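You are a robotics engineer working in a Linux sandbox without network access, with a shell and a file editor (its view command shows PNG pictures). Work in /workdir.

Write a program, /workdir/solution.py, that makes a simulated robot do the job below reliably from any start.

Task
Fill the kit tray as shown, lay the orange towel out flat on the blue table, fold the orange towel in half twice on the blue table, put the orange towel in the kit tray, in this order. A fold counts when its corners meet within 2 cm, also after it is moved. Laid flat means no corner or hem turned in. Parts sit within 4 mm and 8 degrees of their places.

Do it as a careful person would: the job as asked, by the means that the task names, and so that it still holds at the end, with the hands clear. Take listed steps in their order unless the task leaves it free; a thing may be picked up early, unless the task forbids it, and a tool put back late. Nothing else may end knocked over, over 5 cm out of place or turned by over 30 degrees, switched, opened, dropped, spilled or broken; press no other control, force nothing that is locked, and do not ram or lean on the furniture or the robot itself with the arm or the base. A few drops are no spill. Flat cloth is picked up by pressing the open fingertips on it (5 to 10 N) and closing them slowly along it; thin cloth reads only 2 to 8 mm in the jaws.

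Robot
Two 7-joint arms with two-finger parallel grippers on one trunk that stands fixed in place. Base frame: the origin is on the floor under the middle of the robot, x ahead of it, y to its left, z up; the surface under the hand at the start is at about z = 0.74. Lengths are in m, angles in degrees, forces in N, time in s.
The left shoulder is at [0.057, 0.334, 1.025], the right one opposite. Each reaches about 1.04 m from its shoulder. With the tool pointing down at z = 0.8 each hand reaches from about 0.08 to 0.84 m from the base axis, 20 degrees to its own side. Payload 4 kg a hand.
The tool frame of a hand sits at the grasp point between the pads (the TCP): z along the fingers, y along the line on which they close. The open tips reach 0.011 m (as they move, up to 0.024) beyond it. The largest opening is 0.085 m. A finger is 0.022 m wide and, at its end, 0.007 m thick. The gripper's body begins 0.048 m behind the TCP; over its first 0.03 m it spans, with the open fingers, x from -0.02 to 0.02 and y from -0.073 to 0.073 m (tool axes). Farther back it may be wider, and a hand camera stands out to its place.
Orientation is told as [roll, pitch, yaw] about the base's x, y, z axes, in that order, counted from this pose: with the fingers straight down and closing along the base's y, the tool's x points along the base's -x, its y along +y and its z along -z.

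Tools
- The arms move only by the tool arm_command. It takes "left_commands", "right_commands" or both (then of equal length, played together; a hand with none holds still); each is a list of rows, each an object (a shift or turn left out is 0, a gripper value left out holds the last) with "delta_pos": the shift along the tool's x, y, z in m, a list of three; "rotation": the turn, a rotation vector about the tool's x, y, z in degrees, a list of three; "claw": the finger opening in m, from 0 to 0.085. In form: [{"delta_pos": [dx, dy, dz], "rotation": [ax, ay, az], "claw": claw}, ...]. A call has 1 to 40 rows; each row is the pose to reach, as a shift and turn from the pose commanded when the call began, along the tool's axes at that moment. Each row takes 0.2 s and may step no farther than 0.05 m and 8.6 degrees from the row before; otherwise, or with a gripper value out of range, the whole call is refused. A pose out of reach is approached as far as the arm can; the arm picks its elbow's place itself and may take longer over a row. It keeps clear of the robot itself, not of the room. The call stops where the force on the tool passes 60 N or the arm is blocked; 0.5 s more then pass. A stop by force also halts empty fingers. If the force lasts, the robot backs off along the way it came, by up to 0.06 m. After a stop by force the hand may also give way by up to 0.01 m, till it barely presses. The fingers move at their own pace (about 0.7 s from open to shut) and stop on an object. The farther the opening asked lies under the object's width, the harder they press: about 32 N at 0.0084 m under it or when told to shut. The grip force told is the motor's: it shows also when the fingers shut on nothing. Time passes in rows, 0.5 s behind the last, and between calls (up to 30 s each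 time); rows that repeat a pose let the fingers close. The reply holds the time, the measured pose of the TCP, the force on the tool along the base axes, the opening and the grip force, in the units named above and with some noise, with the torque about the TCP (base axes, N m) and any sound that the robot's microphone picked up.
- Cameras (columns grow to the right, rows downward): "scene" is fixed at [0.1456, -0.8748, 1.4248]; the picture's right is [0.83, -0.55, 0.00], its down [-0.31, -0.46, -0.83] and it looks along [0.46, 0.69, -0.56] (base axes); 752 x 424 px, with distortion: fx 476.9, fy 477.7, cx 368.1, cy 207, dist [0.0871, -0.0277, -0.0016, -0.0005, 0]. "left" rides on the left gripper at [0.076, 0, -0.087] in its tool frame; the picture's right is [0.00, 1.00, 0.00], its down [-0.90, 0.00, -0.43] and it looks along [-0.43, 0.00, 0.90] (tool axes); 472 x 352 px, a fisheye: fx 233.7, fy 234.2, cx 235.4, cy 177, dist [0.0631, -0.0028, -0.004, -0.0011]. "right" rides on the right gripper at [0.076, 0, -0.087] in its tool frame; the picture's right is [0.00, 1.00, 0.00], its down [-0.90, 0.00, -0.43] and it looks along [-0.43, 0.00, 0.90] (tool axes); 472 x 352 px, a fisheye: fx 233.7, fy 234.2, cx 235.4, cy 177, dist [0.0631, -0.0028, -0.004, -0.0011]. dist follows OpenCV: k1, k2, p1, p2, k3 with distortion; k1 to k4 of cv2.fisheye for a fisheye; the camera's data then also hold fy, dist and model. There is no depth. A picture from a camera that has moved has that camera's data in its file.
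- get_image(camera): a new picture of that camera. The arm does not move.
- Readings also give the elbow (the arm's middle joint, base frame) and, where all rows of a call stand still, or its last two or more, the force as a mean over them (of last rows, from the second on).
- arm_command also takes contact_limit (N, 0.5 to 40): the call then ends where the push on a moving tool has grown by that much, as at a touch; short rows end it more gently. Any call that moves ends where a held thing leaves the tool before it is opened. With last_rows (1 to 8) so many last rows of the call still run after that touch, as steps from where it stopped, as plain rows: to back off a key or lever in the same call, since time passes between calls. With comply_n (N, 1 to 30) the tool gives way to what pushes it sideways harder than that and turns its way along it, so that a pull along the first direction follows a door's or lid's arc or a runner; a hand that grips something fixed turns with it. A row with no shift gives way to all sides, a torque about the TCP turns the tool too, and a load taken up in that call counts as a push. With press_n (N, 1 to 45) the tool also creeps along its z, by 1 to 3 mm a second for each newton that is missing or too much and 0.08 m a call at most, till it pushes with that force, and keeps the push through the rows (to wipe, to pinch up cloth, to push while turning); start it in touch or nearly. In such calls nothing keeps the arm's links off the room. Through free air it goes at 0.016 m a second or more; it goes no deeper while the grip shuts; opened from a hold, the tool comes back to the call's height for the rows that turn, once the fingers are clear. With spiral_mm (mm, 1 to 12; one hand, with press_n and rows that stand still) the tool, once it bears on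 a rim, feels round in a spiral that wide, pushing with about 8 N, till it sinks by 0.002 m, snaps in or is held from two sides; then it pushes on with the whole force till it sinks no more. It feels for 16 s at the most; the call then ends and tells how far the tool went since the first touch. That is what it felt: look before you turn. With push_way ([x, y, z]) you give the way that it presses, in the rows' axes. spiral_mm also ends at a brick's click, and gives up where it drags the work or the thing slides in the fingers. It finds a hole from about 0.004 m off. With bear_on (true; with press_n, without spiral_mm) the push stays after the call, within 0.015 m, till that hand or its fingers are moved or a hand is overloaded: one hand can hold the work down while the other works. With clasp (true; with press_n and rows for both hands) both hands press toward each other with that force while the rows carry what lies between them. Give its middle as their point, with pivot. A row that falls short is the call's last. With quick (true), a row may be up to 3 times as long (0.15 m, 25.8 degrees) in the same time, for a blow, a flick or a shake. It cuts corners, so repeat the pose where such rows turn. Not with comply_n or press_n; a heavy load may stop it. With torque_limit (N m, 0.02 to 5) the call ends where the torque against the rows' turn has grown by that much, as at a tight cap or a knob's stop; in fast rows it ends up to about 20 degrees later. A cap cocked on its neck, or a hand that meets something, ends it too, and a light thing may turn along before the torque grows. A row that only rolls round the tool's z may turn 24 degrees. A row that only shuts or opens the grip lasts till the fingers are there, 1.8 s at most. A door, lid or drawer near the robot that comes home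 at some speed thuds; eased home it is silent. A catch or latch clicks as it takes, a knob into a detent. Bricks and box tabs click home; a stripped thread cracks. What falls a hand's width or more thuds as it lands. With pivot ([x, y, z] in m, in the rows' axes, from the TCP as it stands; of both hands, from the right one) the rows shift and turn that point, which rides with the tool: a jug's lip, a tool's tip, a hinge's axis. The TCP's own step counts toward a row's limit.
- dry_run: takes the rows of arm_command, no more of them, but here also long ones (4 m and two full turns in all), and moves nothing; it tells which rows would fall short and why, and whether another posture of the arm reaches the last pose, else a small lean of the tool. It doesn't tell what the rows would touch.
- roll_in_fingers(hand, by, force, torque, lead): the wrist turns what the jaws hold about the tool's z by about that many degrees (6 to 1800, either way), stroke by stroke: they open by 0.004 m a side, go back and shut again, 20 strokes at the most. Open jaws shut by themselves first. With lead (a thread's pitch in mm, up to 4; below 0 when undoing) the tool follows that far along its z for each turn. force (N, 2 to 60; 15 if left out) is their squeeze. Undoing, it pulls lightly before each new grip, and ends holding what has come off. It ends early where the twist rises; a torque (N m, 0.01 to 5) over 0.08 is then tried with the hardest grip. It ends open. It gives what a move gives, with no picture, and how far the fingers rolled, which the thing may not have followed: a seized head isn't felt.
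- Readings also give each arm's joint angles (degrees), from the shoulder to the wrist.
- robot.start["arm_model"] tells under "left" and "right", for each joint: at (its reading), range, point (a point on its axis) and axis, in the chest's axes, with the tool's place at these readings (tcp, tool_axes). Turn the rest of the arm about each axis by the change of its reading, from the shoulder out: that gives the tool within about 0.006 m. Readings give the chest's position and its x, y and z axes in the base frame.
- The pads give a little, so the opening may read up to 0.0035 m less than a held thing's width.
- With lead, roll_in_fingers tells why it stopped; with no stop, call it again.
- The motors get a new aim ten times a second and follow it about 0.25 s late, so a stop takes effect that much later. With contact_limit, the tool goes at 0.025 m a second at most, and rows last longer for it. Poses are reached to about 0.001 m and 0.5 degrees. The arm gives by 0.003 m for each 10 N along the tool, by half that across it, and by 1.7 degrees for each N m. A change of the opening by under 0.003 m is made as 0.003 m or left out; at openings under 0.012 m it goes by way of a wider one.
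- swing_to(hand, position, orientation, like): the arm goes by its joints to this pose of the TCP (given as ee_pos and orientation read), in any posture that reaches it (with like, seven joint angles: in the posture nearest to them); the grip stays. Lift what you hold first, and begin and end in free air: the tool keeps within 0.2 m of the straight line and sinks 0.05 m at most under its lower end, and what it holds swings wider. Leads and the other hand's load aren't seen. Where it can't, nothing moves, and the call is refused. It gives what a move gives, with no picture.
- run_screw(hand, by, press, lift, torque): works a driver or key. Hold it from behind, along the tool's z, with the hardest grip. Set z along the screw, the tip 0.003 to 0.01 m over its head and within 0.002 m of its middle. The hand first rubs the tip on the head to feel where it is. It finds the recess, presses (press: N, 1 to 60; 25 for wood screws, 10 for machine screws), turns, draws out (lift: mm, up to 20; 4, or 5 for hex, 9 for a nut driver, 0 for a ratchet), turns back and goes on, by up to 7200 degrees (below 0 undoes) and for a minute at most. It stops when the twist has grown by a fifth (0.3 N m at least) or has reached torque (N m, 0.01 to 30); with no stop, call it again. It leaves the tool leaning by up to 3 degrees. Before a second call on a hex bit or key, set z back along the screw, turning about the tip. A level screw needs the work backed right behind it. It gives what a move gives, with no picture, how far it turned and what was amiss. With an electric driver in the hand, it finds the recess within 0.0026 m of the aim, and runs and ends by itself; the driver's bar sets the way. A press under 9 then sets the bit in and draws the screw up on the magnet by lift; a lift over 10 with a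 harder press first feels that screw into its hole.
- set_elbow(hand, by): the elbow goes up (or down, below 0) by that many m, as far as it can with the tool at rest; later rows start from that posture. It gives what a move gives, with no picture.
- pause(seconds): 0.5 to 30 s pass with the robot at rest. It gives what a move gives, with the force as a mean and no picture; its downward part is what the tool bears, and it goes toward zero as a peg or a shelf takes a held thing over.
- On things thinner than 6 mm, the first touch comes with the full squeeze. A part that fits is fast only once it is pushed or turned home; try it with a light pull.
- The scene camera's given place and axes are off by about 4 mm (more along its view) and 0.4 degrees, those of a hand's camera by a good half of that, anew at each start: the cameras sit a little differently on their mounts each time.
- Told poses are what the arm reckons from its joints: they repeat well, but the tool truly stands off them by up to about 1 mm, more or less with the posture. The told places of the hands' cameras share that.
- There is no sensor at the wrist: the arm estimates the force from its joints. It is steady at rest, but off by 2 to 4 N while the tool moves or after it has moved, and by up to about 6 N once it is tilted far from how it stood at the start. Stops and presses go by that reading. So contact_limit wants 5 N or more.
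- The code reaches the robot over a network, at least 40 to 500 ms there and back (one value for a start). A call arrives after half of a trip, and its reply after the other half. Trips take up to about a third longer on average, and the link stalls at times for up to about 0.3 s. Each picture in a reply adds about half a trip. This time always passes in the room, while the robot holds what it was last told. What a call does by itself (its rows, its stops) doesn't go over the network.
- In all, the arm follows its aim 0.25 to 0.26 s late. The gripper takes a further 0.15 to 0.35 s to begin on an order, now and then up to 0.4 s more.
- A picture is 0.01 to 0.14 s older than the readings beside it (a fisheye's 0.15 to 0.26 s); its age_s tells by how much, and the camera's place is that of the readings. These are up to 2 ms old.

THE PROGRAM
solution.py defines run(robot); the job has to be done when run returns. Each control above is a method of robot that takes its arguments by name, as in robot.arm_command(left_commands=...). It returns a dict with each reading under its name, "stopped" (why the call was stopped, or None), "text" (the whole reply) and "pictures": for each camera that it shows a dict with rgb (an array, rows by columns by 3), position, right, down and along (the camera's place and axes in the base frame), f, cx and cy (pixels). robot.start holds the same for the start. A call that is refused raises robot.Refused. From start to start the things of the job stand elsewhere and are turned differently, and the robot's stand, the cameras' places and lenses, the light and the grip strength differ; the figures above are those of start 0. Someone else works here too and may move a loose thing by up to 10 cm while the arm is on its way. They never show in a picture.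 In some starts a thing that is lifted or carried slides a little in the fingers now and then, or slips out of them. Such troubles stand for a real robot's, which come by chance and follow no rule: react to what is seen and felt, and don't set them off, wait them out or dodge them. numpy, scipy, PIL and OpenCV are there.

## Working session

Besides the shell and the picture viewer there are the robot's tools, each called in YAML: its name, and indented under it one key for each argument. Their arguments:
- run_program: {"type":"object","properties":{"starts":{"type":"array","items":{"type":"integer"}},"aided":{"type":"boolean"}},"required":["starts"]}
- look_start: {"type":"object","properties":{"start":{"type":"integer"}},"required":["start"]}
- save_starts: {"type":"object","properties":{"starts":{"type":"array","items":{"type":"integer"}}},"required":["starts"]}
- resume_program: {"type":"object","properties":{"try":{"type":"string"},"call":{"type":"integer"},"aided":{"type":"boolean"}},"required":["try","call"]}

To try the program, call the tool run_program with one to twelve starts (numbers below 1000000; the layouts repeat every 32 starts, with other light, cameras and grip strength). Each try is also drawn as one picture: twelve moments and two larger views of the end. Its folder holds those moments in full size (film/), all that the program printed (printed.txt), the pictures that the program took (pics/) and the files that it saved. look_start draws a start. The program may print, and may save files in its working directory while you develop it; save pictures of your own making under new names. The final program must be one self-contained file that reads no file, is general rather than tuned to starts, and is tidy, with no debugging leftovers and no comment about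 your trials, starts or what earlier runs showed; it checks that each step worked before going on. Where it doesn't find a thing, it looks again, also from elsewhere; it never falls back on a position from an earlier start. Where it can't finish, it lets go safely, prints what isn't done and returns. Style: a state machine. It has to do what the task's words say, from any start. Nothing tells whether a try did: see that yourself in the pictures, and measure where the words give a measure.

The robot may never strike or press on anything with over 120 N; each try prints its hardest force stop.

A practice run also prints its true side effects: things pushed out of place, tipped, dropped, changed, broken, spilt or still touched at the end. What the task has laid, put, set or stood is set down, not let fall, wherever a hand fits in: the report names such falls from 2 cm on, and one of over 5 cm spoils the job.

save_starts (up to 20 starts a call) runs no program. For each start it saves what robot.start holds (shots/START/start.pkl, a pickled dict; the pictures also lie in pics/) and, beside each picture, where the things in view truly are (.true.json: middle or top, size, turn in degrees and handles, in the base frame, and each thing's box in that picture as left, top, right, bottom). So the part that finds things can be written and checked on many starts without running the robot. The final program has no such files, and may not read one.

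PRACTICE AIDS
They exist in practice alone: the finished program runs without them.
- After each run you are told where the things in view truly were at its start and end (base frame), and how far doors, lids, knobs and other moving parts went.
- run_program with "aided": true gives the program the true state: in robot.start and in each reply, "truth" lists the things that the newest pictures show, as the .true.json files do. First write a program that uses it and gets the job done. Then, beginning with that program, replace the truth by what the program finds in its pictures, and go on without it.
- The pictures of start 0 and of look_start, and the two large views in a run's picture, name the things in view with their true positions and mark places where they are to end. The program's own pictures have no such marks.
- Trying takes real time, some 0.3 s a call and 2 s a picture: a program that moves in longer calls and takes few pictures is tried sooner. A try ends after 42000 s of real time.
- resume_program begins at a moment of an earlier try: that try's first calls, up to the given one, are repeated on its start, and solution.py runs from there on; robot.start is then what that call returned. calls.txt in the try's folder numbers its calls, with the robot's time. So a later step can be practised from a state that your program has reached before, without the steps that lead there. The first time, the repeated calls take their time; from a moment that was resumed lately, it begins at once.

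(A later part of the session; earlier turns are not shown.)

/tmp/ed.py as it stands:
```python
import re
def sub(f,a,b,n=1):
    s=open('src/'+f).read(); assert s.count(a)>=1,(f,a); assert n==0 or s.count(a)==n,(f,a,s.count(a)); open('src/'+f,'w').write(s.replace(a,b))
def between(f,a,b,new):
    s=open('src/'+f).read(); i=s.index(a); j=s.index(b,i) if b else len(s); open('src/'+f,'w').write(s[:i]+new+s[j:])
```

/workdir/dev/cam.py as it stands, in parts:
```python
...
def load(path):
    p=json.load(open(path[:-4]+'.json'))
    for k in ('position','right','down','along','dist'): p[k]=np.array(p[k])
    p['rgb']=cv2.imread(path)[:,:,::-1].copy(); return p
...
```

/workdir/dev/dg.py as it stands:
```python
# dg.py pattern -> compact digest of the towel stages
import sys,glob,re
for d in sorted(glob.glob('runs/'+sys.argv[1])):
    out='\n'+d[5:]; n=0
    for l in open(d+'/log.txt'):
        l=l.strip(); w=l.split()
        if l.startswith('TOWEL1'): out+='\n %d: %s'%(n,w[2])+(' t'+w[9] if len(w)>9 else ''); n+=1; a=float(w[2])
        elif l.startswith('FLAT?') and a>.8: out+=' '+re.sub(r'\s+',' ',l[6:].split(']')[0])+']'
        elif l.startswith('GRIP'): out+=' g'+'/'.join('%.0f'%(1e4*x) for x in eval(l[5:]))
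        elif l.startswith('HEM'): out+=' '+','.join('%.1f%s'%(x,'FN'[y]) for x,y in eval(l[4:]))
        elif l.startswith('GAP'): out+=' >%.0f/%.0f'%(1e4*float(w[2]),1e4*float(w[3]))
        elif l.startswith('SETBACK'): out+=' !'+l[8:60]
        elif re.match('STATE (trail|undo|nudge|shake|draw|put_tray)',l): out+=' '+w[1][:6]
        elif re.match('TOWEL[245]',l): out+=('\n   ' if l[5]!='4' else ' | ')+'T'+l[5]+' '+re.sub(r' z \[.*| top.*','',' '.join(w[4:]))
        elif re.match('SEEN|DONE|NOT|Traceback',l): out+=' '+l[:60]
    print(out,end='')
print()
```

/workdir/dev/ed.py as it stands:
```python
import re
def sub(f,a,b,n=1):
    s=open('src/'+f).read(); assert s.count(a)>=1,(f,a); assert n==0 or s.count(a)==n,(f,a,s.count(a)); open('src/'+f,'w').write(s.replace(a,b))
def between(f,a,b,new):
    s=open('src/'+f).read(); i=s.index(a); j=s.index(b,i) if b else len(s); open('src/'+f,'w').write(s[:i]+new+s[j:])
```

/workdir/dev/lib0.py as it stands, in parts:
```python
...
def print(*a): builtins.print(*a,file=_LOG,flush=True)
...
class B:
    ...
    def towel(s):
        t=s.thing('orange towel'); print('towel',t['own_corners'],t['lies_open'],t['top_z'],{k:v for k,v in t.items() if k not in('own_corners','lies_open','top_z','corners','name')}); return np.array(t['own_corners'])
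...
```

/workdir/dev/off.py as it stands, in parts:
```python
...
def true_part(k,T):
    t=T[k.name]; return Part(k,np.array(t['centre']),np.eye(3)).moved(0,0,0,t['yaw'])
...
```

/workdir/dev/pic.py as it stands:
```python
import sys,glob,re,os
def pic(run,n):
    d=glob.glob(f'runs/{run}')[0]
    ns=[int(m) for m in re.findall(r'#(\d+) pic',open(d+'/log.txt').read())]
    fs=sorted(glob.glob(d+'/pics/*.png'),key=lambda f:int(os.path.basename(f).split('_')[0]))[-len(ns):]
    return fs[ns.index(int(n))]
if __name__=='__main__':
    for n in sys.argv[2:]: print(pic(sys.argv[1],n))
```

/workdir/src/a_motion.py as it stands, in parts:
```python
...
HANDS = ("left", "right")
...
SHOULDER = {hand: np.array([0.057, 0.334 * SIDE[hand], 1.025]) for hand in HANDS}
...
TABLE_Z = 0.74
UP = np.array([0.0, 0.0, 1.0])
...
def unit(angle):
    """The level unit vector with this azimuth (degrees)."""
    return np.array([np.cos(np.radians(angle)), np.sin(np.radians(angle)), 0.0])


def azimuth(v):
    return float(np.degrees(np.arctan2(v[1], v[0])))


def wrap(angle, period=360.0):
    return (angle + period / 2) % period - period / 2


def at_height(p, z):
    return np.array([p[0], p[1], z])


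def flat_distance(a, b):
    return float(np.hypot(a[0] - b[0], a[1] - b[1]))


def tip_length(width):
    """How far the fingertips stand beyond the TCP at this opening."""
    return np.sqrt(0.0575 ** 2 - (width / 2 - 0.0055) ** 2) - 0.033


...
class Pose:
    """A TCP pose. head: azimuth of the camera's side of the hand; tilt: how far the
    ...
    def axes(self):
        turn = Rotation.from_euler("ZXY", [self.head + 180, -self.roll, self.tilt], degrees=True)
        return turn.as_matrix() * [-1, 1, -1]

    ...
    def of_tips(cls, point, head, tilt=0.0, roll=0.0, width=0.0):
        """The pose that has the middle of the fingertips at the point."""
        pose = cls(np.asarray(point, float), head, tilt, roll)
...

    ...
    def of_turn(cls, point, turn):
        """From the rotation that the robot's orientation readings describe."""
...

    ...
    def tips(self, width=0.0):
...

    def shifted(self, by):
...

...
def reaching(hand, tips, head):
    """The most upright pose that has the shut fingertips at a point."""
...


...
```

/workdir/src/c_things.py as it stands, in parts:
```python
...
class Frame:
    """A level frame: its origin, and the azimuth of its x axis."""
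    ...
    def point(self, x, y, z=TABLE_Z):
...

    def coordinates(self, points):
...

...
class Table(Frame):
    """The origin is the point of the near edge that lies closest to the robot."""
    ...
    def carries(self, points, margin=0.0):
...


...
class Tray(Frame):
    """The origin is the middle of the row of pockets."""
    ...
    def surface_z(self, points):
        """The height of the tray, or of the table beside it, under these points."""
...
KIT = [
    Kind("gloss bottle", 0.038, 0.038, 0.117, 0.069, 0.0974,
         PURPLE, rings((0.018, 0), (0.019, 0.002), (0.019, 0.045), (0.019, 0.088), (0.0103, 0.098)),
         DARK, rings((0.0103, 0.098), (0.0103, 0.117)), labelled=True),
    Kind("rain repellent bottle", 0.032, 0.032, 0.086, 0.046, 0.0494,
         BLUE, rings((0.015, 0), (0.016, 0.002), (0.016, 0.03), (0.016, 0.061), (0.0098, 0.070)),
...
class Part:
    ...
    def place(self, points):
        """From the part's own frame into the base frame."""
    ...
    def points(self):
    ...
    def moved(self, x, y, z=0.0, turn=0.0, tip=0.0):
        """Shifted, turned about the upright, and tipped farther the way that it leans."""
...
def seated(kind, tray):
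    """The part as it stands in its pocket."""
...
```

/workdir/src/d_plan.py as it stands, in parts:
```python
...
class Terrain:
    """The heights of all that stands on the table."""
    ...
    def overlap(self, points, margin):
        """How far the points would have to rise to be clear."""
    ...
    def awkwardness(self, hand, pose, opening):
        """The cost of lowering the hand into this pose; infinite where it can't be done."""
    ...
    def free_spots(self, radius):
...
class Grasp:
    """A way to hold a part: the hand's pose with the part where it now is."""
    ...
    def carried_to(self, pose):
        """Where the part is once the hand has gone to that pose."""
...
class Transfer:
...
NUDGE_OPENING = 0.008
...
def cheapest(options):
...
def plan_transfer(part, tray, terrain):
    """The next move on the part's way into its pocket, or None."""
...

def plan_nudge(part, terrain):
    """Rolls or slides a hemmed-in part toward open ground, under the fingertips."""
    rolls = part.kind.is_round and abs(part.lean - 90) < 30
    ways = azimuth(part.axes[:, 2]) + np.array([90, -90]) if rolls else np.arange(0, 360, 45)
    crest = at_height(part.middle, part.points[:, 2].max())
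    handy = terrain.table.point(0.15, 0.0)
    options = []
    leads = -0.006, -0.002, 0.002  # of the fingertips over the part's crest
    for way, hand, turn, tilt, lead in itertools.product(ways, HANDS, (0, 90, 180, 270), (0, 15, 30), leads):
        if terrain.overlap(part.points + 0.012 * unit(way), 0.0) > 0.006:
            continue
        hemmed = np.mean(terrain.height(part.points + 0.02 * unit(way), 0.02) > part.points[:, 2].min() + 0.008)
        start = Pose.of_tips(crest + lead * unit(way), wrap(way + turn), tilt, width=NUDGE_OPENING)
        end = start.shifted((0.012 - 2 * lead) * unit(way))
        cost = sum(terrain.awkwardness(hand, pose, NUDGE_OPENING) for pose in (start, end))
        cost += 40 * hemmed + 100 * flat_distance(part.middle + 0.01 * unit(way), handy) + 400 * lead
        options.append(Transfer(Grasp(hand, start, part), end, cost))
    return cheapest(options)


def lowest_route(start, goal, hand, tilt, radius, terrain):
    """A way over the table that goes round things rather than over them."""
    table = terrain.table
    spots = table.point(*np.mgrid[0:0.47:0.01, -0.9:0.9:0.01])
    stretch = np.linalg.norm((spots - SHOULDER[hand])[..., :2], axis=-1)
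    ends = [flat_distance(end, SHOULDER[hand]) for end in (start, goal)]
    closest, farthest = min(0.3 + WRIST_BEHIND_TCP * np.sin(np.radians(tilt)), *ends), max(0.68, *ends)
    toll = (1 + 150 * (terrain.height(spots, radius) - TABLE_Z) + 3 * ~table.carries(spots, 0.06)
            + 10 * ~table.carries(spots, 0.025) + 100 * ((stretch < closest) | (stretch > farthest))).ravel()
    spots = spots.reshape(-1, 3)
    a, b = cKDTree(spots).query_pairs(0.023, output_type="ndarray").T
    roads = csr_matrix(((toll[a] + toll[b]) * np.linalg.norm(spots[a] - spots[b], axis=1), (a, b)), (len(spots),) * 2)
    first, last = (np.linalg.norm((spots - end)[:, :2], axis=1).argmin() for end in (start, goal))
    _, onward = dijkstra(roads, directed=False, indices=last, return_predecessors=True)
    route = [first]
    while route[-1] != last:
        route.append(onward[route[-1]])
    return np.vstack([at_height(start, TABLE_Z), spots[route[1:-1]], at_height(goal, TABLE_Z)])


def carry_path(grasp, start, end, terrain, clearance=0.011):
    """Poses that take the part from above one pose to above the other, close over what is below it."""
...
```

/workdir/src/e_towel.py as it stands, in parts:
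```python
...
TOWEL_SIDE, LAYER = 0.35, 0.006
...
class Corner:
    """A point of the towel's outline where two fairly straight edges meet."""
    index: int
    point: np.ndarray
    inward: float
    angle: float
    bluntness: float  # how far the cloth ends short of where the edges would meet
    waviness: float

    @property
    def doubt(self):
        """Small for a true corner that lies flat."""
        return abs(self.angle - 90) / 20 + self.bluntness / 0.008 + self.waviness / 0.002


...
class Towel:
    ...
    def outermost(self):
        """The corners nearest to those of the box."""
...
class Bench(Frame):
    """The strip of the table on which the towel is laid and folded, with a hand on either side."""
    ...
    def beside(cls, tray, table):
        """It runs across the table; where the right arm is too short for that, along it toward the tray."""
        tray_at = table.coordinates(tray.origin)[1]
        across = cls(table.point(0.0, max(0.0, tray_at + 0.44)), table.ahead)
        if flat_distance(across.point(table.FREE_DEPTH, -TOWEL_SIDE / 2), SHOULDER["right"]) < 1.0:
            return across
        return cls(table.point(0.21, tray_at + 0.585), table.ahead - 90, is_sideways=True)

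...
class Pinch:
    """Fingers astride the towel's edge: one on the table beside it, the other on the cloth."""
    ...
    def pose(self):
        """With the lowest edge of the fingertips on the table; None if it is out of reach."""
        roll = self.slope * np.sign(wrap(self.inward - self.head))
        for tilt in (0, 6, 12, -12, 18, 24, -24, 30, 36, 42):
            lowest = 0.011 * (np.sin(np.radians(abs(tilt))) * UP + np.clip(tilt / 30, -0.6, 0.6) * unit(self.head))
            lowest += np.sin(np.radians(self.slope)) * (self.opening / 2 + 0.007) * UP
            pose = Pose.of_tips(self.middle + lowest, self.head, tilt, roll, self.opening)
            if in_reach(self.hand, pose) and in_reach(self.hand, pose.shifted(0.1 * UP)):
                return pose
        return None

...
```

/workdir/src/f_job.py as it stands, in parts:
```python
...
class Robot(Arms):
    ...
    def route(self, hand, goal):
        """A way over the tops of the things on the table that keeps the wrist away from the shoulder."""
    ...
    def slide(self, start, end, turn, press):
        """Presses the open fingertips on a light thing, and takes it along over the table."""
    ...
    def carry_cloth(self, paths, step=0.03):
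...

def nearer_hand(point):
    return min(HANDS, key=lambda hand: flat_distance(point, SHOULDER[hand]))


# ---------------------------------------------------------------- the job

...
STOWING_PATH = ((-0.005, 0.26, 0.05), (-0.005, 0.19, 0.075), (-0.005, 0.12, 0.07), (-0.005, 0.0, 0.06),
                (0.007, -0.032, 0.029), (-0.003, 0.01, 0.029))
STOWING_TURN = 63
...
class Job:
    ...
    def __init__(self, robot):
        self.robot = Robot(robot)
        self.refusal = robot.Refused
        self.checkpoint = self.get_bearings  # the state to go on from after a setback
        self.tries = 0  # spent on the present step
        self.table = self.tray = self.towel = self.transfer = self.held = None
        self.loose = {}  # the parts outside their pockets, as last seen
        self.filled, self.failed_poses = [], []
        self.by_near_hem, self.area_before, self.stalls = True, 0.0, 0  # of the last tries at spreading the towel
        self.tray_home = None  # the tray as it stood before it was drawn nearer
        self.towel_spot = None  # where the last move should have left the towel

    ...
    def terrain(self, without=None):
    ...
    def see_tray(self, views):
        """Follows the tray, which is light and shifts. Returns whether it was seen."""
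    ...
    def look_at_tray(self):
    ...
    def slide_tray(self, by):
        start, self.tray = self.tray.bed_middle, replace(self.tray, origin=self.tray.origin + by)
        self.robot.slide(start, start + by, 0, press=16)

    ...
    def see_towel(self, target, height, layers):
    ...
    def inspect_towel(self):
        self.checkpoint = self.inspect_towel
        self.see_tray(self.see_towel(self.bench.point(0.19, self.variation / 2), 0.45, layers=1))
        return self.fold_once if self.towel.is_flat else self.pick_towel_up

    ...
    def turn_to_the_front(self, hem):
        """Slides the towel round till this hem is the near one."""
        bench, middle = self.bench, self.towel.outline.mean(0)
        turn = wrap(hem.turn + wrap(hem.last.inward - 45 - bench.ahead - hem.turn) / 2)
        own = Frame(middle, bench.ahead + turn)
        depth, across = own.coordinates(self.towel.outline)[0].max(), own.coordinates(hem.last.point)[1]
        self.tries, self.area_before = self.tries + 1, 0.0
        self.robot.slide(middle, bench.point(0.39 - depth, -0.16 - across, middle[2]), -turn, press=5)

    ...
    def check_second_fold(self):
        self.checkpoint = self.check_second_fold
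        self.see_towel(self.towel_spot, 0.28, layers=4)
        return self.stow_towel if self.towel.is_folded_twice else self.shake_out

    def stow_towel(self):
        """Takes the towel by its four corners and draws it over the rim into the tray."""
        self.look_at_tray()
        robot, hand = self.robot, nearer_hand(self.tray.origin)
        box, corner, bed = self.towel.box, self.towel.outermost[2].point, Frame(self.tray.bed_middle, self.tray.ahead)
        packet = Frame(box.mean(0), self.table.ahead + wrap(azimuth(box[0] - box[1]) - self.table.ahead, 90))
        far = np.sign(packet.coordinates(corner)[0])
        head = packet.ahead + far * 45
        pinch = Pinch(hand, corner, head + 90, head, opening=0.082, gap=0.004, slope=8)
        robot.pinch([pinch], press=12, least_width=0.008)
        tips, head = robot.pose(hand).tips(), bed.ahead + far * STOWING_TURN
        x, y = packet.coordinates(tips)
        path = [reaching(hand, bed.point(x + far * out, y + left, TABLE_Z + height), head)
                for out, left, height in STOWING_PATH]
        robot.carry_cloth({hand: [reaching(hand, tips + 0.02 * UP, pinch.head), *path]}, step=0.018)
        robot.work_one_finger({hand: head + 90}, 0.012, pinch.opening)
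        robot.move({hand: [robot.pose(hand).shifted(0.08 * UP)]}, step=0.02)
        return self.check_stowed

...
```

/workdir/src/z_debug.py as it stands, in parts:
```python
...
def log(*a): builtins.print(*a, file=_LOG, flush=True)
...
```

```bash
cd /workdir && python3 dev/dg.py "055_*" | grep -A1 "T2" | grep -v "^--" | paste - - | cut -c1-220; sed -n '/STATE fold_once/,/STATE finish/p' runs/058_start290/log.txt | cut -c1-150 | grep -v "r \[0.36"; cat /tmp/t4.py
```

```text
   T2 359 174 L (-3 -16) R (-2 -1) g112 | T4 178 175 (-5 -15) (-2 -11) (0 -10) MAX 16 g124	   T5 187 180 (-2 -7) (-2 -4) (-4 6) MAX 13
   T2 360 176 L (2 -13) R (-1 0) g122 | T4 177 181 (-1 -9) (-6 -16) (-5 -16) MAX 17 g106	   T5 188 184 (-4 -7) (-6 -10) (-8 1) MAX 11
   T2 360 175 L (-1 -14) R (-2 0) g120 | T4 179 177 (-1 -13) (-3 -14) (-1 -14) MAX 14 g132	   T5 186 183 (-2 -15) (-4 -15) (-5 -7) MAX 15
   T2 357 176 L (4 -14) R (-0 -3) g125 | T4 176 173 (3 -12) (5 -14) (5 -10) MAX 15 g112	   T5 187 178 (0 -7) (3 -2) (-6 9) MAX 17
   T2 356 173 L (-2 -14) R (-2 2) g128 | T4 176 178 (-0 -11) (-3 -15) (-2 -16) MAX 16 g149	   T5 181 181 (-1 -13) (-6 -13) (-7 -9) MAX 14
   T2 361 176 L (4 -15) R (-4 -3) g101 | T4 185 176 (2 -11) (-2 -9) (2 -6) MAX 11 g133	   T5 189 184 (-2 -8) (-4 -3) (-6 7) MAX 16
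   T2 356 176 L (-0 -9) R (-0 -5) g108 | T4 182 177 (-1 -17) (-3 -14) (-2 -9) MAX 17 g108	   T5 191 181 (-4 -11) (-2 -5) (-4 4) MAX 14
   T2 362 178 L (5 -16) R (-1 -2) g101 | T4 184 175 (2 -14) (5 -10) (5 -7) MAX 14 g103	   T5 194 183 (2 -10) (1 -1) (-4 7) MAX 18
   T2 359 175 L (4 -13) R (-1 -4) g122 | T4 178 175 (-0 -12) (-0 -16) (1 -12) MAX 16 g122	   T5 184 180 (0 -14) (-2 -13) (-2 -3) MAX 14
   T2 359 178 L (7 -13) R (-1 -5) g89 | T4 181 175 (4 -9) (3 -13) (4 -8) MAX 13 g108	   T5 191 181 (5 -5) (-0 -5) (-5 7) MAX 16
   T2 357 173 L (-2 -18) R (-3 -3) g91 | T4 175 176 (1 -9) (-3 -9) (1 -7) MAX 9 g133	   T5 185 181 (-2 -6) (-8 -8) (-5 7) MAX 15
   T2 358 178 L (4 -16) R (0 0) g99 | T4 181 176 (6 -10) (4 -9) (5 -8) MAX 12 g136	   T5 192 183 (5 -5) (3 -0) (0 8) MAX 14
STATE fold_once
   #272 644.0 l [0.4799, 0.7516, 0.7869] [3.2, 0.2, -178.6] F [1.5, -0.8, 0.1] w 0.0485 0.1 q [-35, 56, 23, 69, -24, 62, 60]  
   #272 644.0 r [0.2443, 0.5147, 0.7843] [3.7, 35.8, -86.4] F [-0.1, -1.1, -1.6] w 0.0485 0.1 q [78, 71, 8, 43, -25, 33, 32]  
   #273 645.7 l [0.4798, 0.7529, 0.7662] [3.2, -0.4, -178.6] F [-0.9, -0.1, 0.7] w 0.0485 0.1 q [-35, 58, 23, 69, -24, 60, 60] {'contact_limit': 12} 
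   #273 645.7 r [0.2427, 0.5164, 0.7687] [3.7, 35.8, -86.4] F [1.3, -0.8, -1.4] w 0.0485 0.0 q [78, 73, 8, 42, -25, 32, 32] {'contact_limit': 12} 
   #274 647.3 l [0.4801, 0.7535, 0.7622] [3.1, -0.2, -178.6] F [-1.8, -2.5, 7.3] w 0.0488 0.8 q [-36, 58, 23, 69, -25, 60, 61] {'press_n': 7} 
   #274 647.3 r [0.2443, 0.5233, 0.7651] [4.0, 36.0, -86.3] F [0.8, -2.3, 4.7] w 0.0485 0.5 q [78, 74, 8, 39, -25, 33, 32] {'press_n': 7} 
   #275 651.2 l [0.4809, 0.7308, 0.7663] [2.7, 0.0, -178.9] F [0.4, -0.3, 6.3] w 0.004 27.1 q [-34, 56, 22, 74, -24, 57, 60] {'press_n': 7} 
   #275 651.2 r [0.2662, 0.5288, 0.7677] [4.0, 36.5, -86.2] F [-1.9, -0.8, 8.0] w 0.004 6.0 q [76, 76, 8, 35, -25, 35, 32] {'press_n': 7} 
GRIP [0.004, 0.004]
   #276 656.8 l [0.5821, 0.6065, 0.8604] [0.0, -0.2, -109.9] F [0.9, -0.5, 0.8] w 0.004 26.8 q [-38, 49, -21, 68, 17, 65, -53]  
   #277 657.7 l [0.5818, 0.6062, 0.86] [0.0, -0.3, -110.0] F [0.7, -0.4, 0.7] w 0.004 27.1 q [-38, 49, -21, 68, 17, 65, -53]  
   #278 pic left
GLANCE l (26 -5) true(-4 2)
   #280 pic right
GLANCE r (48 -20) true(0 4)
   #281 662.6 l [0.6495, 0.5618, 0.7811] [-0.2, 0.0, -85.7] F [-0.1, -0.5, -0.1] w 0.004 26.9 q [-27, 60, -12, 60, 12, 62, -80]  
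   #281 662.6 r [0.4581, 0.3367, 0.7821] [-11.0, 7.7, -176.8] F [0.0, -1.3, 0.2] w 0.0033 4.6 q [66, 72, 28, 33, -29, 65, -46]  
   #282 670.8 l [0.6724, 0.5629, 0.7813] [-0.2, 0.0, -85.7] F [1.6, -0.1, 0.3] w 0.0495 0.0 q [-26, 63, -12, 53, 12, 66, -79]  
   #282 670.8 r [0.4593, 0.3138, 0.7861] [-11.1, 7.8, -176.7] F [0.4, 0.2, -1.2] w 0.0505 0.0 q [67, 68, 29, 42, -31, 61, -42]  
   #283 673.7 l [0.7223, 0.5673, 0.8153] [-0.1, 0.1, -85.7] F [2.0, -0.9, 0.4] w 0.0502 0.1 q [-22, 70, -11, 30, 11, 81, -78]  
   #283 673.7 r [0.465, 0.2685, 0.8197] [0.1, 4.2, -175.5] F [0.5, -1.1, -0.7] w 0.0505 0.2 q [63, 71, 31, 27, -26, 82, -46]  
STATE check_first_fold
   #284 680.9 r [0.372, -0.7762, 1.0415] [0.2, 14.9, 125.4] F [1.1, -1.2, -0.2] w 0.0851 0.0 q [-21, 28, 54, 83, -28, 67, 23]  
   #286 686.2 l [0.4667, 0.4755, 0.9691] [0.3, 11.9, -149.8] F [-0.6, -0.1, -0.2] w 0.0851 0.0 q [-44, 17, -32, 106, 16, 49, -26]  
   #287 687.1 l [0.4671, 0.4754, 0.9688] [0.3, 11.8, -149.8] F [-0.8, 0.1, -0.4] w 0.0851 0.0 q [-44, 17, -32, 106, 16, 49, -26]  
   #288 pic left
   #289 690.3 l [0.4658, 0.5265, 0.9696] [-0.1, 11.9, 155.3] F [0.5, -0.1, 1.9] w 0.0851 0.2 q [-67, 27, -50, 98, 14, 56, 40]  
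   #290 691.3 l [0.4658, 0.5263, 0.9698] [-0.1, 11.9, 155.3] F [0.5, -0.1, 2.0] w 0.0851 0.0 q [-67, 27, -49, 98, 14, 56, 40]  
   #291 pic left
TABLE 0.35645277059223957 0.36443305650102126 45.63424471442613 0.011110745000104411
TOWEL2 area 0.51 size 362 179 L (-2 -18) R (-14 -1) top 23
STATE fold_again
   #293 696.7 l [0.6292, 0.606, 0.7914] [8.8, -0.3, 137.7] F [1.9, -0.3, 1.0] w 0.0564 0.0 q [-38, 69, -36, 44, 30, 82, 56]  
   #294 698.5 l [0.6289, 0.6044, 0.7673] [8.8, 0.3, 137.7] F [1.5, -1.2, 0.6] w 0.0564 0.0 q [-39, 71, -38, 45, 32, 79, 55] {'contact_limit': 12} 
   #295 700.0 l [0.6296, 0.605, 0.7629] [8.1, 0.2, 137.8] F [3.0, 1.1, 8.4] w 0.0578 2.6 q [-39, 71, -38, 46, 32, 78, 55] {'press_n': 10} 
   #296 704.2 l [0.6115, 0.5848, 0.7689] [8.7, 0.5, 138.1] F [3.2, 1.9, 9.9] w 0.0083 26.4 q [-41, 68, -38, 55, 32, 74, 52] {'press_n': 10} 
GRIP [0.0083]
   #297 707.9 l [0.476, 0.4375, 0.8582] [0.5, -0.1, 137.6] F [1.9, -1.2, 0.3] w 0.0069 22.5 q [-42, 37, -42, 104, 30, 51, 29]  
   #298 708.9 l [0.4756, 0.437, 0.8575] [0.2, -0.1, 137.6] F [1.3, -2.0, 0.6] w 0.0069 22.7 q [-42, 37, -41, 104, 31, 51, 29]  
   #299 pic left
GLANCE l (4 4) 
   #300 711.3 l [0.4436, 0.4014, 0.7929] [0.2, -0.1, 137.6] F [0.8, -1.4, 0.2] w 0.0069 23.3 q [-35, 40, -35, 115, 37, 37, 18]  
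   #301 714.7 l [0.4288, 0.3838, 0.7923] [-0.1, -0.1, 137.9] F [0.7, 1.1, 0.7] w 0.0502 0.1 q [-32, 38, -34, 119, 37, 34, 14]  
   #302 717.5 l [0.3983, 0.3505, 0.8304] [0.3, -0.1, 137.9] F [1.2, 1.0, 0.5] w 0.0502 0.1 q [-33, 31, -40, 123, 33, 38, 12]  
STATE check_second_fold
   #304 722.2 l [0.4017, 0.4091, 0.9188] [0.1, 12.1, -156.3] F [0.6, -0.5, 0.6] w 0.0851 0.0 q [-38, 11, -31, 125, 15, 35, -27]  
   #305 723.2 l [0.4017, 0.409, 0.9187] [0.1, 12.1, -156.4] F [0.6, -0.4, 0.6] w 0.0851 0.1 q [-38, 11, -31, 125, 15, 35, -27]  
   #306 pic left
   #307 726.3 l [0.4049, 0.4607, 0.9189] [0.2, 11.9, 149.0] F [1.3, 0.0, 1.6] w 0.0851 0.0 q [-68, 21, -50, 117, 10, 42, 46]  
   #308 727.3 l [0.4047, 0.4606, 0.9194] [0.1, 11.9, 149.1] F [1.4, 0.2, 1.3] w 0.0851 0.0 q [-69, 21, -50, 117, 10, 42, 46]  
   #309 pic left
TABLE 0.35645277059223957 0.36443305650102126 45.63424471442613 0.011110745000104411
TOWEL4 area 0.26 size 180 189 (-0 -6) (-6 -6) (8 -4) MAX 14 z [20 14  9  3]
STATE stow_towel
   #311 732.9 l [0.7392, 0.2888, 0.939] [-0.2, 12.2, 175.9] F [-0.4, -0.5, 0.0] w 0.0851 0.1 q [-6, 49, -24, 55, 21, 67, -10]  
   #312 733.9 l [0.739, 0.2891, 0.9392] [-0.2, 12.2, 175.9] F [-0.4, -0.4, 0.0] w 0.0851 0.0 q [-6, 49, -24, 55, 21, 67, -10]  
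   #313 pic left
TRAY share 0.58 [-0.2 -2.1] -0.0
   #314 737.6 l [0.4583, 0.3465, 0.7843] [-8.1, 0.0, -178.9] F [1.5, -0.5, -1.2] w 0.0818 0.0 q [-7, 37, -16, 114, 32, 34, -34]  
   #315 739.3 l [0.4599, 0.3486, 0.7622] [-8.2, 0.0, -178.9] F [1.1, -0.5, 3.5] w 0.0825 0.0 q [-6, 40, -13, 115, 34, 31, -36] {'contact_limit': 12} 
   #316 740.9 l [0.4603, 0.3489, 0.7578] [-7.9, -0.1, -179.4] F [0.3, 0.0, 9.6] w 0.0832 2.9 q [-6, 41, -13, 115, 34, 30, -35] {'press_n': 12} 
   #317 746.8 l [0.4617, 0.387, 0.7732] [-8.1, 0.2, -179.3] F [0.7, -2.3, 10.2] w 0.0125 25.4 q [-12, 39, -14, 114, 34, 32, -29] {'press_n': 12} 
GRIP [0.0125]
   #318 754.1 l [0.7656, 0.1783, 0.7873] [0.2, 4.2, 170.9] F [2.5, -0.3, 1.3] w 0.0119 23.8 q [6, 71, -24, 34, 24, 73, -11]  
   #319 758.9 l [0.76, 0.1436, 0.7866] [0.1, 3.7, 171.3] F [0.2, 0.5, 0.1] w 0.0828 0.1 q [10, 72, -23, 31, 23, 75, -13]  
   #320 760.6 l [0.7596, 0.1435, 0.8666] [0.1, 3.7, 171.3] F [0.8, 0.6, 0.0] w 0.0828 0.1 q [11, 69, -23, 23, 22, 86, -11]  
STATE check_stowed
   #322 763.5 l [0.7076, 0.2118, 0.9194] [0.0, 12.0, 179.7] F [1.0, 0.4, 1.1] w 0.0851 0.1 q [0, 48, -25, 63, 24, 62, -25]  
   #323 764.5 l [0.7078, 0.2112, 0.9187] [0.0, 11.9, 179.7] F [1.1, 0.3, 1.6] w 0.0851 0.1 q [0, 48, -25, 63, 24, 62, -25]  
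   #324 pic left
   #325 767.6 l [0.7299, 0.2576, 0.919] [-0.2, 12.2, 125.4] F [0.7, 0.5, 0.3] w 0.0851 0.1 q [-13, 57, -43, 51, 28, 72, 37]  
   #326 768.5 l [0.7299, 0.2575, 0.9192] [-0.2, 12.2, 125.4] F [0.8, 0.6, 0.2] w 0.0851 0.0 q [-13, 56, -42, 51, 28, 72, 37]  
   #327 pic left
TABLE 0.35645277059223957 0.36443305650102126 45.63424471442613 0.010000619186485718
TOWEL5 area 0.27 size 183 187 (-9 -15) (-15 -17) (-10 -10) MAX 23 z [21 11  7  7]
TRAY share 0.48 [-1.  -2.5] -0.0
STATE finish
exec(open('dev/off.py').read())
import time
rng=np.random.default_rng(int(sys.argv[2]) if len(sys.argv)>2 else 0); res=[]
while len(res)<int(sys.argv[1]):
    s=rng.choice([n for n in range(32) if n!=2]); th={}
    for c in ('scene','left','right'):
        for t in json.load(open(f'shots/{s}/pics/000_{c}.true.json'))['things']: th[t['name']+('_top' if 'top' in t else '')]=t
    f=0; c=np.array(th['blue table_top']['top']); a=c[1]
    tb=Table(unit(f)*(c[0]-.364),f,a-.64,a+.64); tr=Tray(np.array(th['kit tray_top']['top'])+.157*unit(f),f)
    tw=np.array(th['orange towel']['corners']+th['orange towel']['own_corners']); tw=tw[cv2.convexHull(np.float32(tw[:,:2]),returnPoints=False).ravel()]
    i=len(res)%5; k=KIT[i]; T=Terrain(tb,tr,[seated(q,tr) for q in KIT[:i]],tw)
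    while 1:
        x,y=(rng.uniform(-.15,.1),rng.uniform(0,.28)) if i==0 else (rng.uniform(-.2,.09),rng.uniform(k.pocket_y-.08,.22))
        ax=Rotation.from_euler('ZYZ',[rng.uniform(0,360),90 if rng.random()<.85 or i<3 else 180,rng.choice([0,90])],degrees=True).as_matrix()
        p=Part(k,tr.point(x,y),ax); z=float(tr.surface_z(p.middle)); p=p.moved(0,0,z-p.points[:,2].min())
        if z<.771 and T.overlap(p.points,0)<.001 and (z>.76 or np.ptp(tr.surface_z(p.points))<.001): break
    o='';t0=time.time(); az=azimuth(p.axes[:,2]); lean=p.lean
    for n in range(8):
        m=plan_transfer(p,tr,T)
        if not m:
            m=plan_nudge(p,T)
            if not m: o+=' FAIL'; break
            d=(m.place.p-m.grasp.pose.p)/2; o+=' N%.0f'%azimuth(d); p=p.moved(*d); continue
        o+=' %s t%d>%d r%d c%.0f'%(m.grasp.hand[0],m.grasp.pose.tilt,m.place.tilt,m.grasp.pose.roll,m.cost)
        if m.into_pocket: break
        p=m.grasp.carried_to(m.place)
    else: o+=' FAIL loop'
    res.append(('FAIL' in o,n,time.time()-t0))
    if 'FAIL' in o or 'N' in o: print(k.name[:4],'edge %.2f at %.2f %.2f z%.3f az%.0f l%.0f'%(tb.origin[0],x,y,z,az,lean),o[:70])
print('fail, moves, time',np.mean(res,0),np.max(res,0))
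```

```bash
cd /workdir && cat > /tmp/t.py <<'E'
exec(open('dev/off.py').read())
out=[]
for f in sorted(glob.glob('runs/05*/log.txt')):
    H={'l':[],'r':[]}
    for l in open(f):
        m=re.match(r'\s+#(\d+) [\d.]+ (\w) (\[.*?\]) (\[.*?\]) F .*? w ([-\d.]+)',l)
        if not m: continue
        p=Pose.of_turn(eval(m[3]),Rotation.from_euler('xyz',eval(m[4]),degrees=True)); h=H[m[2]]; h.append((p,l))
        if len(h)>3 and "'contact_limit': 12" in h[-3][1] and "'press_n': 7" in h[-2][1] and "'press_n': 7" in l:
            a=h[-3][0]; out.append((round(a.tilt/6)*6,(p.tips()-a.tips())@unit(a.head)*1e3))
out=np.array(out)
for t in np.unique(out[:,0]): v=out[out[:,0]==t,1]; print(t,len(v),v.mean().round(1),v.std().round(1))
E
python3 /tmp/t.py; nproc
```

```text
0.0 308 0.5 1.0
6.0 14 2.1 0.7
12.0 9 3.1 1.0
18.0 3 4.2 1.1
24.0 5 5.4 1.2
36.0 6 11.0 2.6
42.0 3 9.0 0.9
2
```

```bash
cd /workdir && cat > /tmp/e.py <<'E'
exec(open('dev/ed.py').read())
sub('e_towel.py','''            lowest = 0.011 * (np.sin(np.radians(abs(tilt))) * UP + np.clip(tilt / 30, -0.6, 0.6) * unit(self.head))
            lowest += np.sin(np.radians(self.slope)) * (self.opening / 2 + 0.007) * UP
            pose = Pose.of_tips(self.middle + lowest, self.head, tilt, roll, self.opening)
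''','''            rise = np.sin(np.radians([abs(tilt), self.slope])) @ [0.011, self.opening / 2 + 0.007]
            pose = Pose.of_tips(self.middle + rise * UP, self.head, tilt, roll, self.opening)
''')
sub('e_towel.py','table.point(0.21, tray_at + 0.585)','table.point(0.228, tray_at + 0.585)')
sub('f_job.py','-0.16 - across','-0.175 - across')
sub('f_job.py','''    @property
    def bench(self):
        return Bench.beside(self.tray, self.table)

''','')
sub('f_job.py','self.table = self.tray = self.towel = self.transfer','self.table = self.tray = self.bench = self.towel = self.transfer')
sub('f_job.py','''        self.checkpoint = self.inspect_towel
        self.see_tray(self.see_towel(''','''        self.checkpoint, self.bench = self.inspect_towel, Bench.beside(self.tray, self.table)
        self.see_tray(self.see_towel(''')
sub('f_job.py','start, self.tray = self.tray.bed_middle, replace','start, self.tray = self.tray.point(-0.11, 0.0), replace')
between('f_job.py','''        return self.stow_towel if self.towel.is_folded_twice else self.shake_out''','''        robot.carry_cloth({hand: [reaching(hand, tips + 0.02 * UP''','''        if not self.towel.is_folded_twice:
            return self.shake_out
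        return self.turn_folded_towel if self.bench.is_sideways else self.stow_towel

    def turn_folded_towel(self):
        """Slides the towel round, so that its open side faces the tray."""
        start, self.towel_spot = self.towel_spot, self.bench.point(0.27, -0.06)
        self.bench = Bench(self.bench.origin, self.table.ahead)
        self.robot.slide(start + 4 * LAYER * UP, self.towel_spot + 4 * LAYER * UP, 90, press=4)
        return self.check_second_fold

    def stow_towel(self):
        """Takes the towel by its four corners and draws it over the rim into the tray."""
        self.look_at_tray()
        robot, hand = self.robot, nearer_hand(self.tray.origin)
        box, bed = self.towel.box, Frame(self.tray.bed_middle, self.tray.ahead)
        packet = Frame(box.mean(0), azimuth(box[0] - box[1]) - 90)
        pinch = Pinch(hand, self.towel.outermost[2].point, packet.ahead + 135, packet.ahead + 45,
                      opening=0.082, gap=0.004, slope=8)
        robot.pinch([pinch], press=12, least_width=0.008)
        tips, head = robot.pose(hand).tips(), bed.ahead + STOWING_TURN
        x, y = packet.coordinates(tips)
        path = [reaching(hand, bed.point(x + out, y + left, TABLE_Z + height), head)
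                for out, left, height in STOWING_PATH]
''')
between('d_plan.py','def plan_nudge(','def lowest_route(','''def plan_nudge(part, terrain):
    """Rolls or slides a hemmed-in part toward open ground, under the fingertips."""
    crest = at_height(part.middle, part.points[:, 2].max())
    handy = terrain.table.point(0.15, 0.0)
    goal = min((spot for spot in terrain.free_spots(0.06) if flat_distance(spot, crest) > 0.04),
               key=lambda spot: 2 * flat_distance(spot, crest) + flat_distance(spot, handy), default=handy)
    onward = azimuth(lowest_route(crest, goal, nearer_hand(crest), 0, 0.025, terrain)[:4][-1] - crest)
    lies = abs(part.lean - 90) < 30
    options = []
    for veer, hand, turn, tilt, lead in itertools.product(range(0, 360, 90 if lies else 45), HANDS, range(0, 360, 90),
                                                          (0, 15, 30), (-0.006, -0.002, 0.002)):
        way = azimuth(part.axes[:, 2 * lies]) + veer
        if terrain.overlap(part.points + 0.012 * unit(way), 0.0) > 0.006:
            continue
        start = Pose.of_tips(crest + lead * unit(way), wrap(way + turn), tilt, width=NUDGE_OPENING)
        end = start.shifted((0.012 - 2 * lead) * unit(way))
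        cost = sum(terrain.awkwardness(hand, pose, NUDGE_OPENING) for pose in (start, end))
        options.append(Transfer(Grasp(hand, start, part), end, cost + abs(wrap(way - onward)) / 5 + 400 * lead))
    return cheapest(options)


''')
sub('f_job.py','''def nearer_hand(point):
    return min(HANDS, key=lambda hand: flat_distance(point, SHOULDER[hand]))


''','')
sub('a_motion.py','def tip_length(','''def nearer_hand(point):
    return min(HANDS, key=lambda hand: flat_distance(point, SHOULDER[hand]))


def tip_length(''')
E
python3 /tmp/e.py; sh build.sh
cat > dev/fallen.py <<'E'
# fallen.py count seed: planner-level simulation of parts fallen near their routes
exec(open('dev/off.py').read())
import time
log=lambda *a:None
rng=np.random.default_rng(int(sys.argv[2]) if len(sys.argv)>2 else 0); res=[]
while len(res)<int(sys.argv[1]):
    s=rng.integers(32); th={}
    for c in ('scene','left','right'):
        for t in json.load(open(f'shots/{s}/pics/000_{c}.true.json'))['things']: th[t['name']+('_top' if 'top' in t else '')]=t
    f=th['blue table_top']['yaw']+90; c=np.array(th['blue table_top']['top']); a=c@unit(f+90)
    tb=Table(unit(f)*(c@unit(f)-.364),f,a-.64,a+.64); tr=Tray(np.array(th['kit tray_top']['top'])+.157*unit(f),f)
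    if s==2: tr=replace(tr,origin=tr.origin+[-.08,.015,0])
    tw=np.array(th['orange towel']['corners']+th['orange towel']['own_corners']); tw=tw[cv2.convexHull(np.float32(tw[:,:2]),returnPoints=False).ravel()]
    tw=tw.mean(0)+.85*(tw-tw.mean(0))
    i=len(res)%5; k=KIT[i]
    if k.name not in th: continue
    T=Terrain(tb,tr,[seated(q,tr) for q in KIT[:i]]+[true_part(q,th) for q in KIT[i+1:] if q.name in th],[tw],[])
    p=true_part(k,th); route=[]
    for _ in range(3):
        m=plan_transfer(p,tr,T)
        if not m: break
        route+=[m.grasp.carried_to(q).middle for q in carry_path(m.grasp,m.grasp.pose,m.place,T)]
        if m.into_pocket: break
        p=m.grasp.carried_to(m.place)
    if not route: continue
    while 1:
        at=route[rng.integers(len(route))]+rng.normal(0,.04,3)
        ax=Rotation.from_euler('ZYZ',[rng.uniform(0,360),90 if rng.random()<.85 or i<3 else 180,rng.choice([0,90])],degrees=True).as_matrix()
        p=Part(k,at,ax); z=float(tr.surface_z(p.middle)); p=p.moved(0,0,z-p.points[:,2].min())
        if tb.carries(at,.01) and z<.771 and T.overlap(p.points,0)<.001 and (z>.76 or np.ptp(tr.surface_z(p.points))<.001): break
    o='';t0=time.time(); az=azimuth(p.axes[:,2])-f; lean=p.lean; x,y=tr.coordinates(at); p0=p
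    for n in range(20):
        m=plan_transfer(p,tr,T)
        if not m:
            m=plan_nudge(p,T)
            if not m: o+=' FAIL'; break
            d=(m.place.p-m.grasp.pose.p); d/=1+(k.is_round and abs(d@p.axes[:,2])<.004 and p.lean<135)
            while T.overlap(p.points+d,0)>.006: d*=.8
            o+=' N%.0f'%wrap(azimuth(d)-f); p=p.moved(*d); continue
        o+=' %s t%d>%d c%.0f'%(m.grasp.hand[0],m.grasp.pose.tilt,m.place.tilt,m.cost)
        if m.into_pocket: break
        p=m.grasp.carried_to(m.place)
    else: o=' FAIL loop'+o
    res.append(('FAIL' in o,n,time.time()-t0))
    if 'FAIL' in o or 'N' in o: print(s,k.name[:4],'edge %.2f at %.2f %.2f z%.3f az%.0f l%.0f'%(tb.origin[0],x,y,z,az,lean),o[:90],flush=True)
print('fail, moves, time',np.mean(res,0),np.max(res,0))
E
(timeout 1500 python3 dev/fallen.py 200 1 > /tmp/fallen1.txt 2>&1 &) ; sleep 45; cat /tmp/fallen1.txt
```

```text
(no output)
```

run_program:
  starts: [418,450,482,386]
  aided: true

```text
start 418: the program ran to its end; ended at 810 s after 365 calls; force stops 0; side effects: none; picture: runs/059_start418/film.png
truly, at the start (base frame, m): gloss bottle middle [0.215, 0.9, 0.798], turned 161.0 degrees; rain repellent bottle middle [0.469, 0.489, 0.783], turned -78.0 degrees; scent vial middle [0.322, 0.701, 0.773], turned 36.0 degrees; wax pot middle [0.195, 0.57, 0.764], turned -96.0 degrees; applicator block middle [0.245, 0.761, 0.766], turned 176.0 degrees; orange towel middle [0.495, 0.636, 0.76], its own corners [[0.462, 0.721, 0.743], [0.599, 0.671, 0.746], [0.599, 0.555, 0.743], [0.325, 0.64, 0.743]], 34% lying open; blue table top [0.674, 0.59, 0.74], turned -45.0 degrees; kit tray top [0.771, 0.212, 0.744], turned -45.0 degrees
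truly, at the end (base frame, m): gloss bottle middle [0.766, 0.4, 0.806], turned 97.0 degrees; rain repellent bottle middle [0.805, 0.374, 0.791], turned -131.0 degrees; scent vial middle [0.839, 0.352, 0.781], turned 17.0 degrees; wax pot middle [0.883, 0.323, 0.772], turned -85.0 degrees; applicator block middle [0.93, 0.292, 0.774], turned 146.0 degrees; orange towel middle [0.543, 0.445, 0.753], its own corners [[0.591, 0.681, 0.755], [0.468, 0.377, 0.743], [0.453, 0.254, 0.744], [0.462, 0.434, 0.744]], 36% lying open; blue table top [0.674, 0.59, 0.74], turned -45.0 degrees; kit tray top [0.76, 0.216, 0.744], turned -34.0 degrees; kit tray middle [0.779, 0.245, 0.756], turned -34.0 degrees
Setback in stow_towel: a move ended early (out of reach)

start 450: the program ran to its end; ended at 1221 s after 526 calls; force stops 0; side effects: none; picture: runs/059_start450/film.png
truly, at the start (base frame, m): gloss bottle middle [0.215, 0.9, 0.798], turned 161.0 degrees; rain repellent bottle middle [0.469, 0.489, 0.783], turned -78.0 degrees; scent vial middle [0.322, 0.701, 0.773], turned 36.0 degrees; wax pot middle [0.195, 0.57, 0.764], turned -96.0 degrees; applicator block middle [0.245, 0.761, 0.766], turned 176.0 degrees; orange towel middle [0.495, 0.636, 0.76], its own corners [[0.462, 0.721, 0.743], [0.599, 0.671, 0.746], [0.599, 0.555, 0.743], [0.325, 0.64, 0.743]], 34% lying open; blue table top [0.674, 0.59, 0.74], turned -45.0 degrees; kit tray top [0.771, 0.212, 0.744], turned -45.0 degrees
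truly, at the end (base frame, m): gloss bottle middle [0.773, 0.4, 0.806], turned 74.0 degrees; rain repellent bottle middle [0.812, 0.373, 0.791], turned -129.0 degrees; scent vial middle [0.845, 0.348, 0.781], turned 16.0 degrees; wax pot middle [0.887, 0.317, 0.772], turned -81.0 degrees; applicator block middle [0.933, 0.286, 0.774], turned -36.0 degrees; orange towel middle [0.511, 0.452, 0.752], its own corners [[0.498, 0.266, 0.755], [0.487, 0.364, 0.78], [0.626, 0.661, 0.763], [0.498, 0.455, 0.743]], 41% lying open; blue table top [0.674, 0.59, 0.74], turned -45.0 degrees; kit tray top [0.76, 0.217, 0.744], turned -36.0 degrees; kit tray middle [0.781, 0.245, 0.756], turned -36.0 degrees; kit carton middle [0.756, 0.842, 0.8], turned -28.0 degrees
Setback in carry_part: a move ended early (stopped in row 7 (left hand): the held thing left the tool; the commanded pose is now the measured one)
Setback in carry_part: a move ended early (stopped in row 6 (left hand): the held thing left the tool; the commanded pose is now the measured one)
Setback in carry_part: a move ended early (stopped in row 35 (left hand): the held thing left the tool; the commanded pose is now the measured one)
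Setback in carry_part: a move ended early (stopped in row 19 (left hand): the held thing left the tool; the commanded pose is now the measured one)
Setback in stow_towel: a move ended early (out of reach)

start 482: the program ran to its end; ended at 688 s after 286 calls; force stops 0; side effects: none; picture: runs/059_start482/film.png
truly, at the start (base frame, m): gloss bottle middle [0.215, 0.9, 0.798], turned 161.0 degrees; rain repellent bottle middle [0.469, 0.489, 0.783], turned -78.0 degrees; scent vial middle [0.322, 0.701, 0.773], turned 36.0 degrees; wax pot middle [0.195, 0.57, 0.764], turned -96.0 degrees; applicator block middle [0.245, 0.761, 0.766], turned 176.0 degrees; orange towel middle [0.495, 0.636, 0.76], its own corners [[0.462, 0.721, 0.743], [0.599, 0.671, 0.746], [0.599, 0.555, 0.743], [0.325, 0.64, 0.743]], 34% lying open; blue table top [0.674, 0.59, 0.74], turned -45.0 degrees; kit tray top [0.771, 0.212, 0.744], turned -45.0 degrees
truly, at the end (base frame, m): gloss bottle middle [0.759, 0.398, 0.806], turned 100.0 degrees; rain repellent bottle middle [0.799, 0.374, 0.791], turned -126.0 degrees; scent vial middle [0.833, 0.352, 0.781], turned 19.0 degrees; wax pot middle [0.878, 0.325, 0.772], turned -82.0 degrees; applicator block middle [0.926, 0.296, 0.774], turned 148.0 degrees; orange towel middle [0.502, 0.536, 0.748], its own corners [[0.492, 0.631, 0.743], [0.638, 0.409, 0.743], [0.344, 0.401, 0.743], [0.339, 0.606, 0.747]], 66% lying open; blue table top [0.674, 0.59, 0.74], turned -45.0 degrees; kit tray top [0.759, 0.214, 0.744], turned -31.0 degrees; kit carton middle [0.756, 0.842, 0.8], turned -28.0 degrees; kit tray middle [0.778, 0.244, 0.756], turned -31.0 degrees
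Setback in pick_towel_up: a move ended early (stopped in row 3 (right hand): the held thing left the tool; the commanded pose is now the measured one)

start 386: the program ran to its end; ended at 869 s after 395 calls; force stops 0; side effects: none; picture: runs/059_start386/film.png
truly, at the start (base frame, m): gloss bottle middle [0.215, 0.9, 0.798], turned 161.0 degrees; rain repellent bottle middle [0.469, 0.489, 0.783], turned -78.0 degrees; scent vial middle [0.322, 0.701, 0.773], turned 36.0 degrees; wax pot middle [0.195, 0.57, 0.764], turned -96.0 degrees; applicator block middle [0.245, 0.761, 0.766], turned 176.0 degrees; orange towel middle [0.495, 0.636, 0.76], its own corners [[0.462, 0.721, 0.743], [0.599, 0.671, 0.746], [0.599, 0.555, 0.743], [0.325, 0.64, 0.743]], 34% lying open; blue table top [0.674, 0.59, 0.74], turned -45.0 degrees; kit tray top [0.771, 0.212, 0.744], turned -45.0 degrees
truly, at the end (base frame, m): gloss bottle middle [0.764, 0.405, 0.806], turned 112.0 degrees; rain repellent bottle middle [0.804, 0.379, 0.791], turned -126.0 degrees; scent vial middle [0.838, 0.356, 0.781], turned 32.0 degrees; wax pot middle [0.882, 0.328, 0.772], turned -84.0 degrees; applicator block middle [0.928, 0.298, 0.774], turned 147.0 degrees; orange towel middle [0.511, 0.561, 0.743], its own corners [[0.754, 0.561, 0.749], [0.503, 0.319, 0.743], [0.274, 0.567, 0.743], [0.506, 0.798, 0.747]], 99% lying open; blue table top [0.674, 0.59, 0.74], turned -45.0 degrees; kit tray top [0.759, 0.22, 0.744], turned -33.0 degrees
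Setback in carry_part: a move ended early (stopped in row 18 (left hand): the held thing left the tool; the commanded pose is now the measured one)
Setback in pick_part: a move ended early (stopped in row 4 (left hand): the force on the tool changed by as much as was asked; the commanded pose now lies on the row's line, as far along as the tool got)
Setback in pick_part: the fingers did not close on the applicator block
Setback in fold_once: the towel lies out of reach
Setback in fold_once: the towel lies out of reach
Setback in fold_once: the towel lies out of reach
Setback in fold_once: the towel lies out of reach
```

```bash
cd /workdir; python3 dev/dg.py "059_*" | cut -c1-400; cat /tmp/fallen1.txt
```

```text
059_start386 !V0 draw_t !a move ended early (stopped in row 18 (left hand): t !a move ended early (stopped in row 4 (left hand): th !the fingers did not close on the applicator block put_tr put_tr
 0: 0.34 t75 6.0F,7.3N
 1: 0.37 t54 1.1N,6.7F,7.0F g53/36 >53/32
 2: 0.97 t9 [341 329 334 342] !the towel lies out of reach
 3: 0.97 t9 [341 329 334 344] !the towel lies out of reach
 4: 0.96 t9 [341 329 334 344] !the towel lies out of reach
 5: 0.97 t9 [341 329 334 344] !the towel lies out of reach
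059_start418 !V0 draw_t put_tr put_tr
 0: 0.34 t75 5.8F,7.0N
 1: 0.40 t52 1.5N,5.9N,6.4F g47/39 >47/36
 2: 0.97 t12 [341 331 333 342] g47/44
   T2 359 176 L (3 -19) R (-6 -8) g88 | T4 178 179 (6 -1) (2 -4) (7 4) MAX 9 | T4 179 178 (7 -1) (1 -6) (6 1) MAX 9 g127 !a move ended early (out of reach) | T4 173 177 (5 2) (2 5) (5 16) MAX 17 shake_ g47 trail_
 3: 0.25 t45 8.7N
 4: 0.34 t43 6.1N,10.9F
 5: 0.34 t40 5.8N,10.8F
059_start450 !V0 draw_t !a move ended early (stopped in row 7 (left hand): th !a move ended early (stopped in row 6 (left hand): th !a move ended early (stopped in row 35 (left hand): t !a move ended early (stopped in row 19 (left hand): t put_tr put_tr
 0: 0.34 t75 5.9F,7.3N
 1: 0.37 t53 1.5N,5.7N,6.9F g43/37 >40/31
 2: 0.97 t10 [341 332 331 342] g43/31
   T2 361 176 L (2 -16) R (-7 -6) g81 | T4 183 175 (3 -11) (0 -10) (6 -4) MAX 12 | T4 182 176 (2 -13) (-1 -11) (4 -5) MAX 13 g124 !a move ended early (out of reach) | T4 192 184 (-2 -7) (-4 -3) (-4 11) MAX 18 shake_ g47 trail_
 3: 0.27 t49  g31 trail_
 4: 0.40 t39 6.9N,7.5N,9.3F
 5: 0.39 t40 4.1N,7.4N,9.0F
059_start482 !V0 draw_t put_tr put_tr
 0: 0.34 t75 6.0F,7.3N
 1: 0.38 t52 1.4N,5.5N,7.0N g50/36 !a move ended early (stopped in row 3 (right hand): t trail_
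 2: 0.52 t37 6.4F,6.8N,7.5N
 3: 0.45 t42 5.0N,7.4N,7.6N
 4: 0.45 t44 4.9N,6.7N,7.2N g50/26 >43/26
 5: 0.82 t26 [313 336 238 342] 3.5F,3.9N,5.4N
3 scen edge 0.38 at -0.01 0.02 z0.770 az-6 l90  N174 r t0>0 c2 l t-35>55 c5 r t0>0 c1
fail, moves, time [0.     1.335  1.2324] [0.     3.     6.0334]
```

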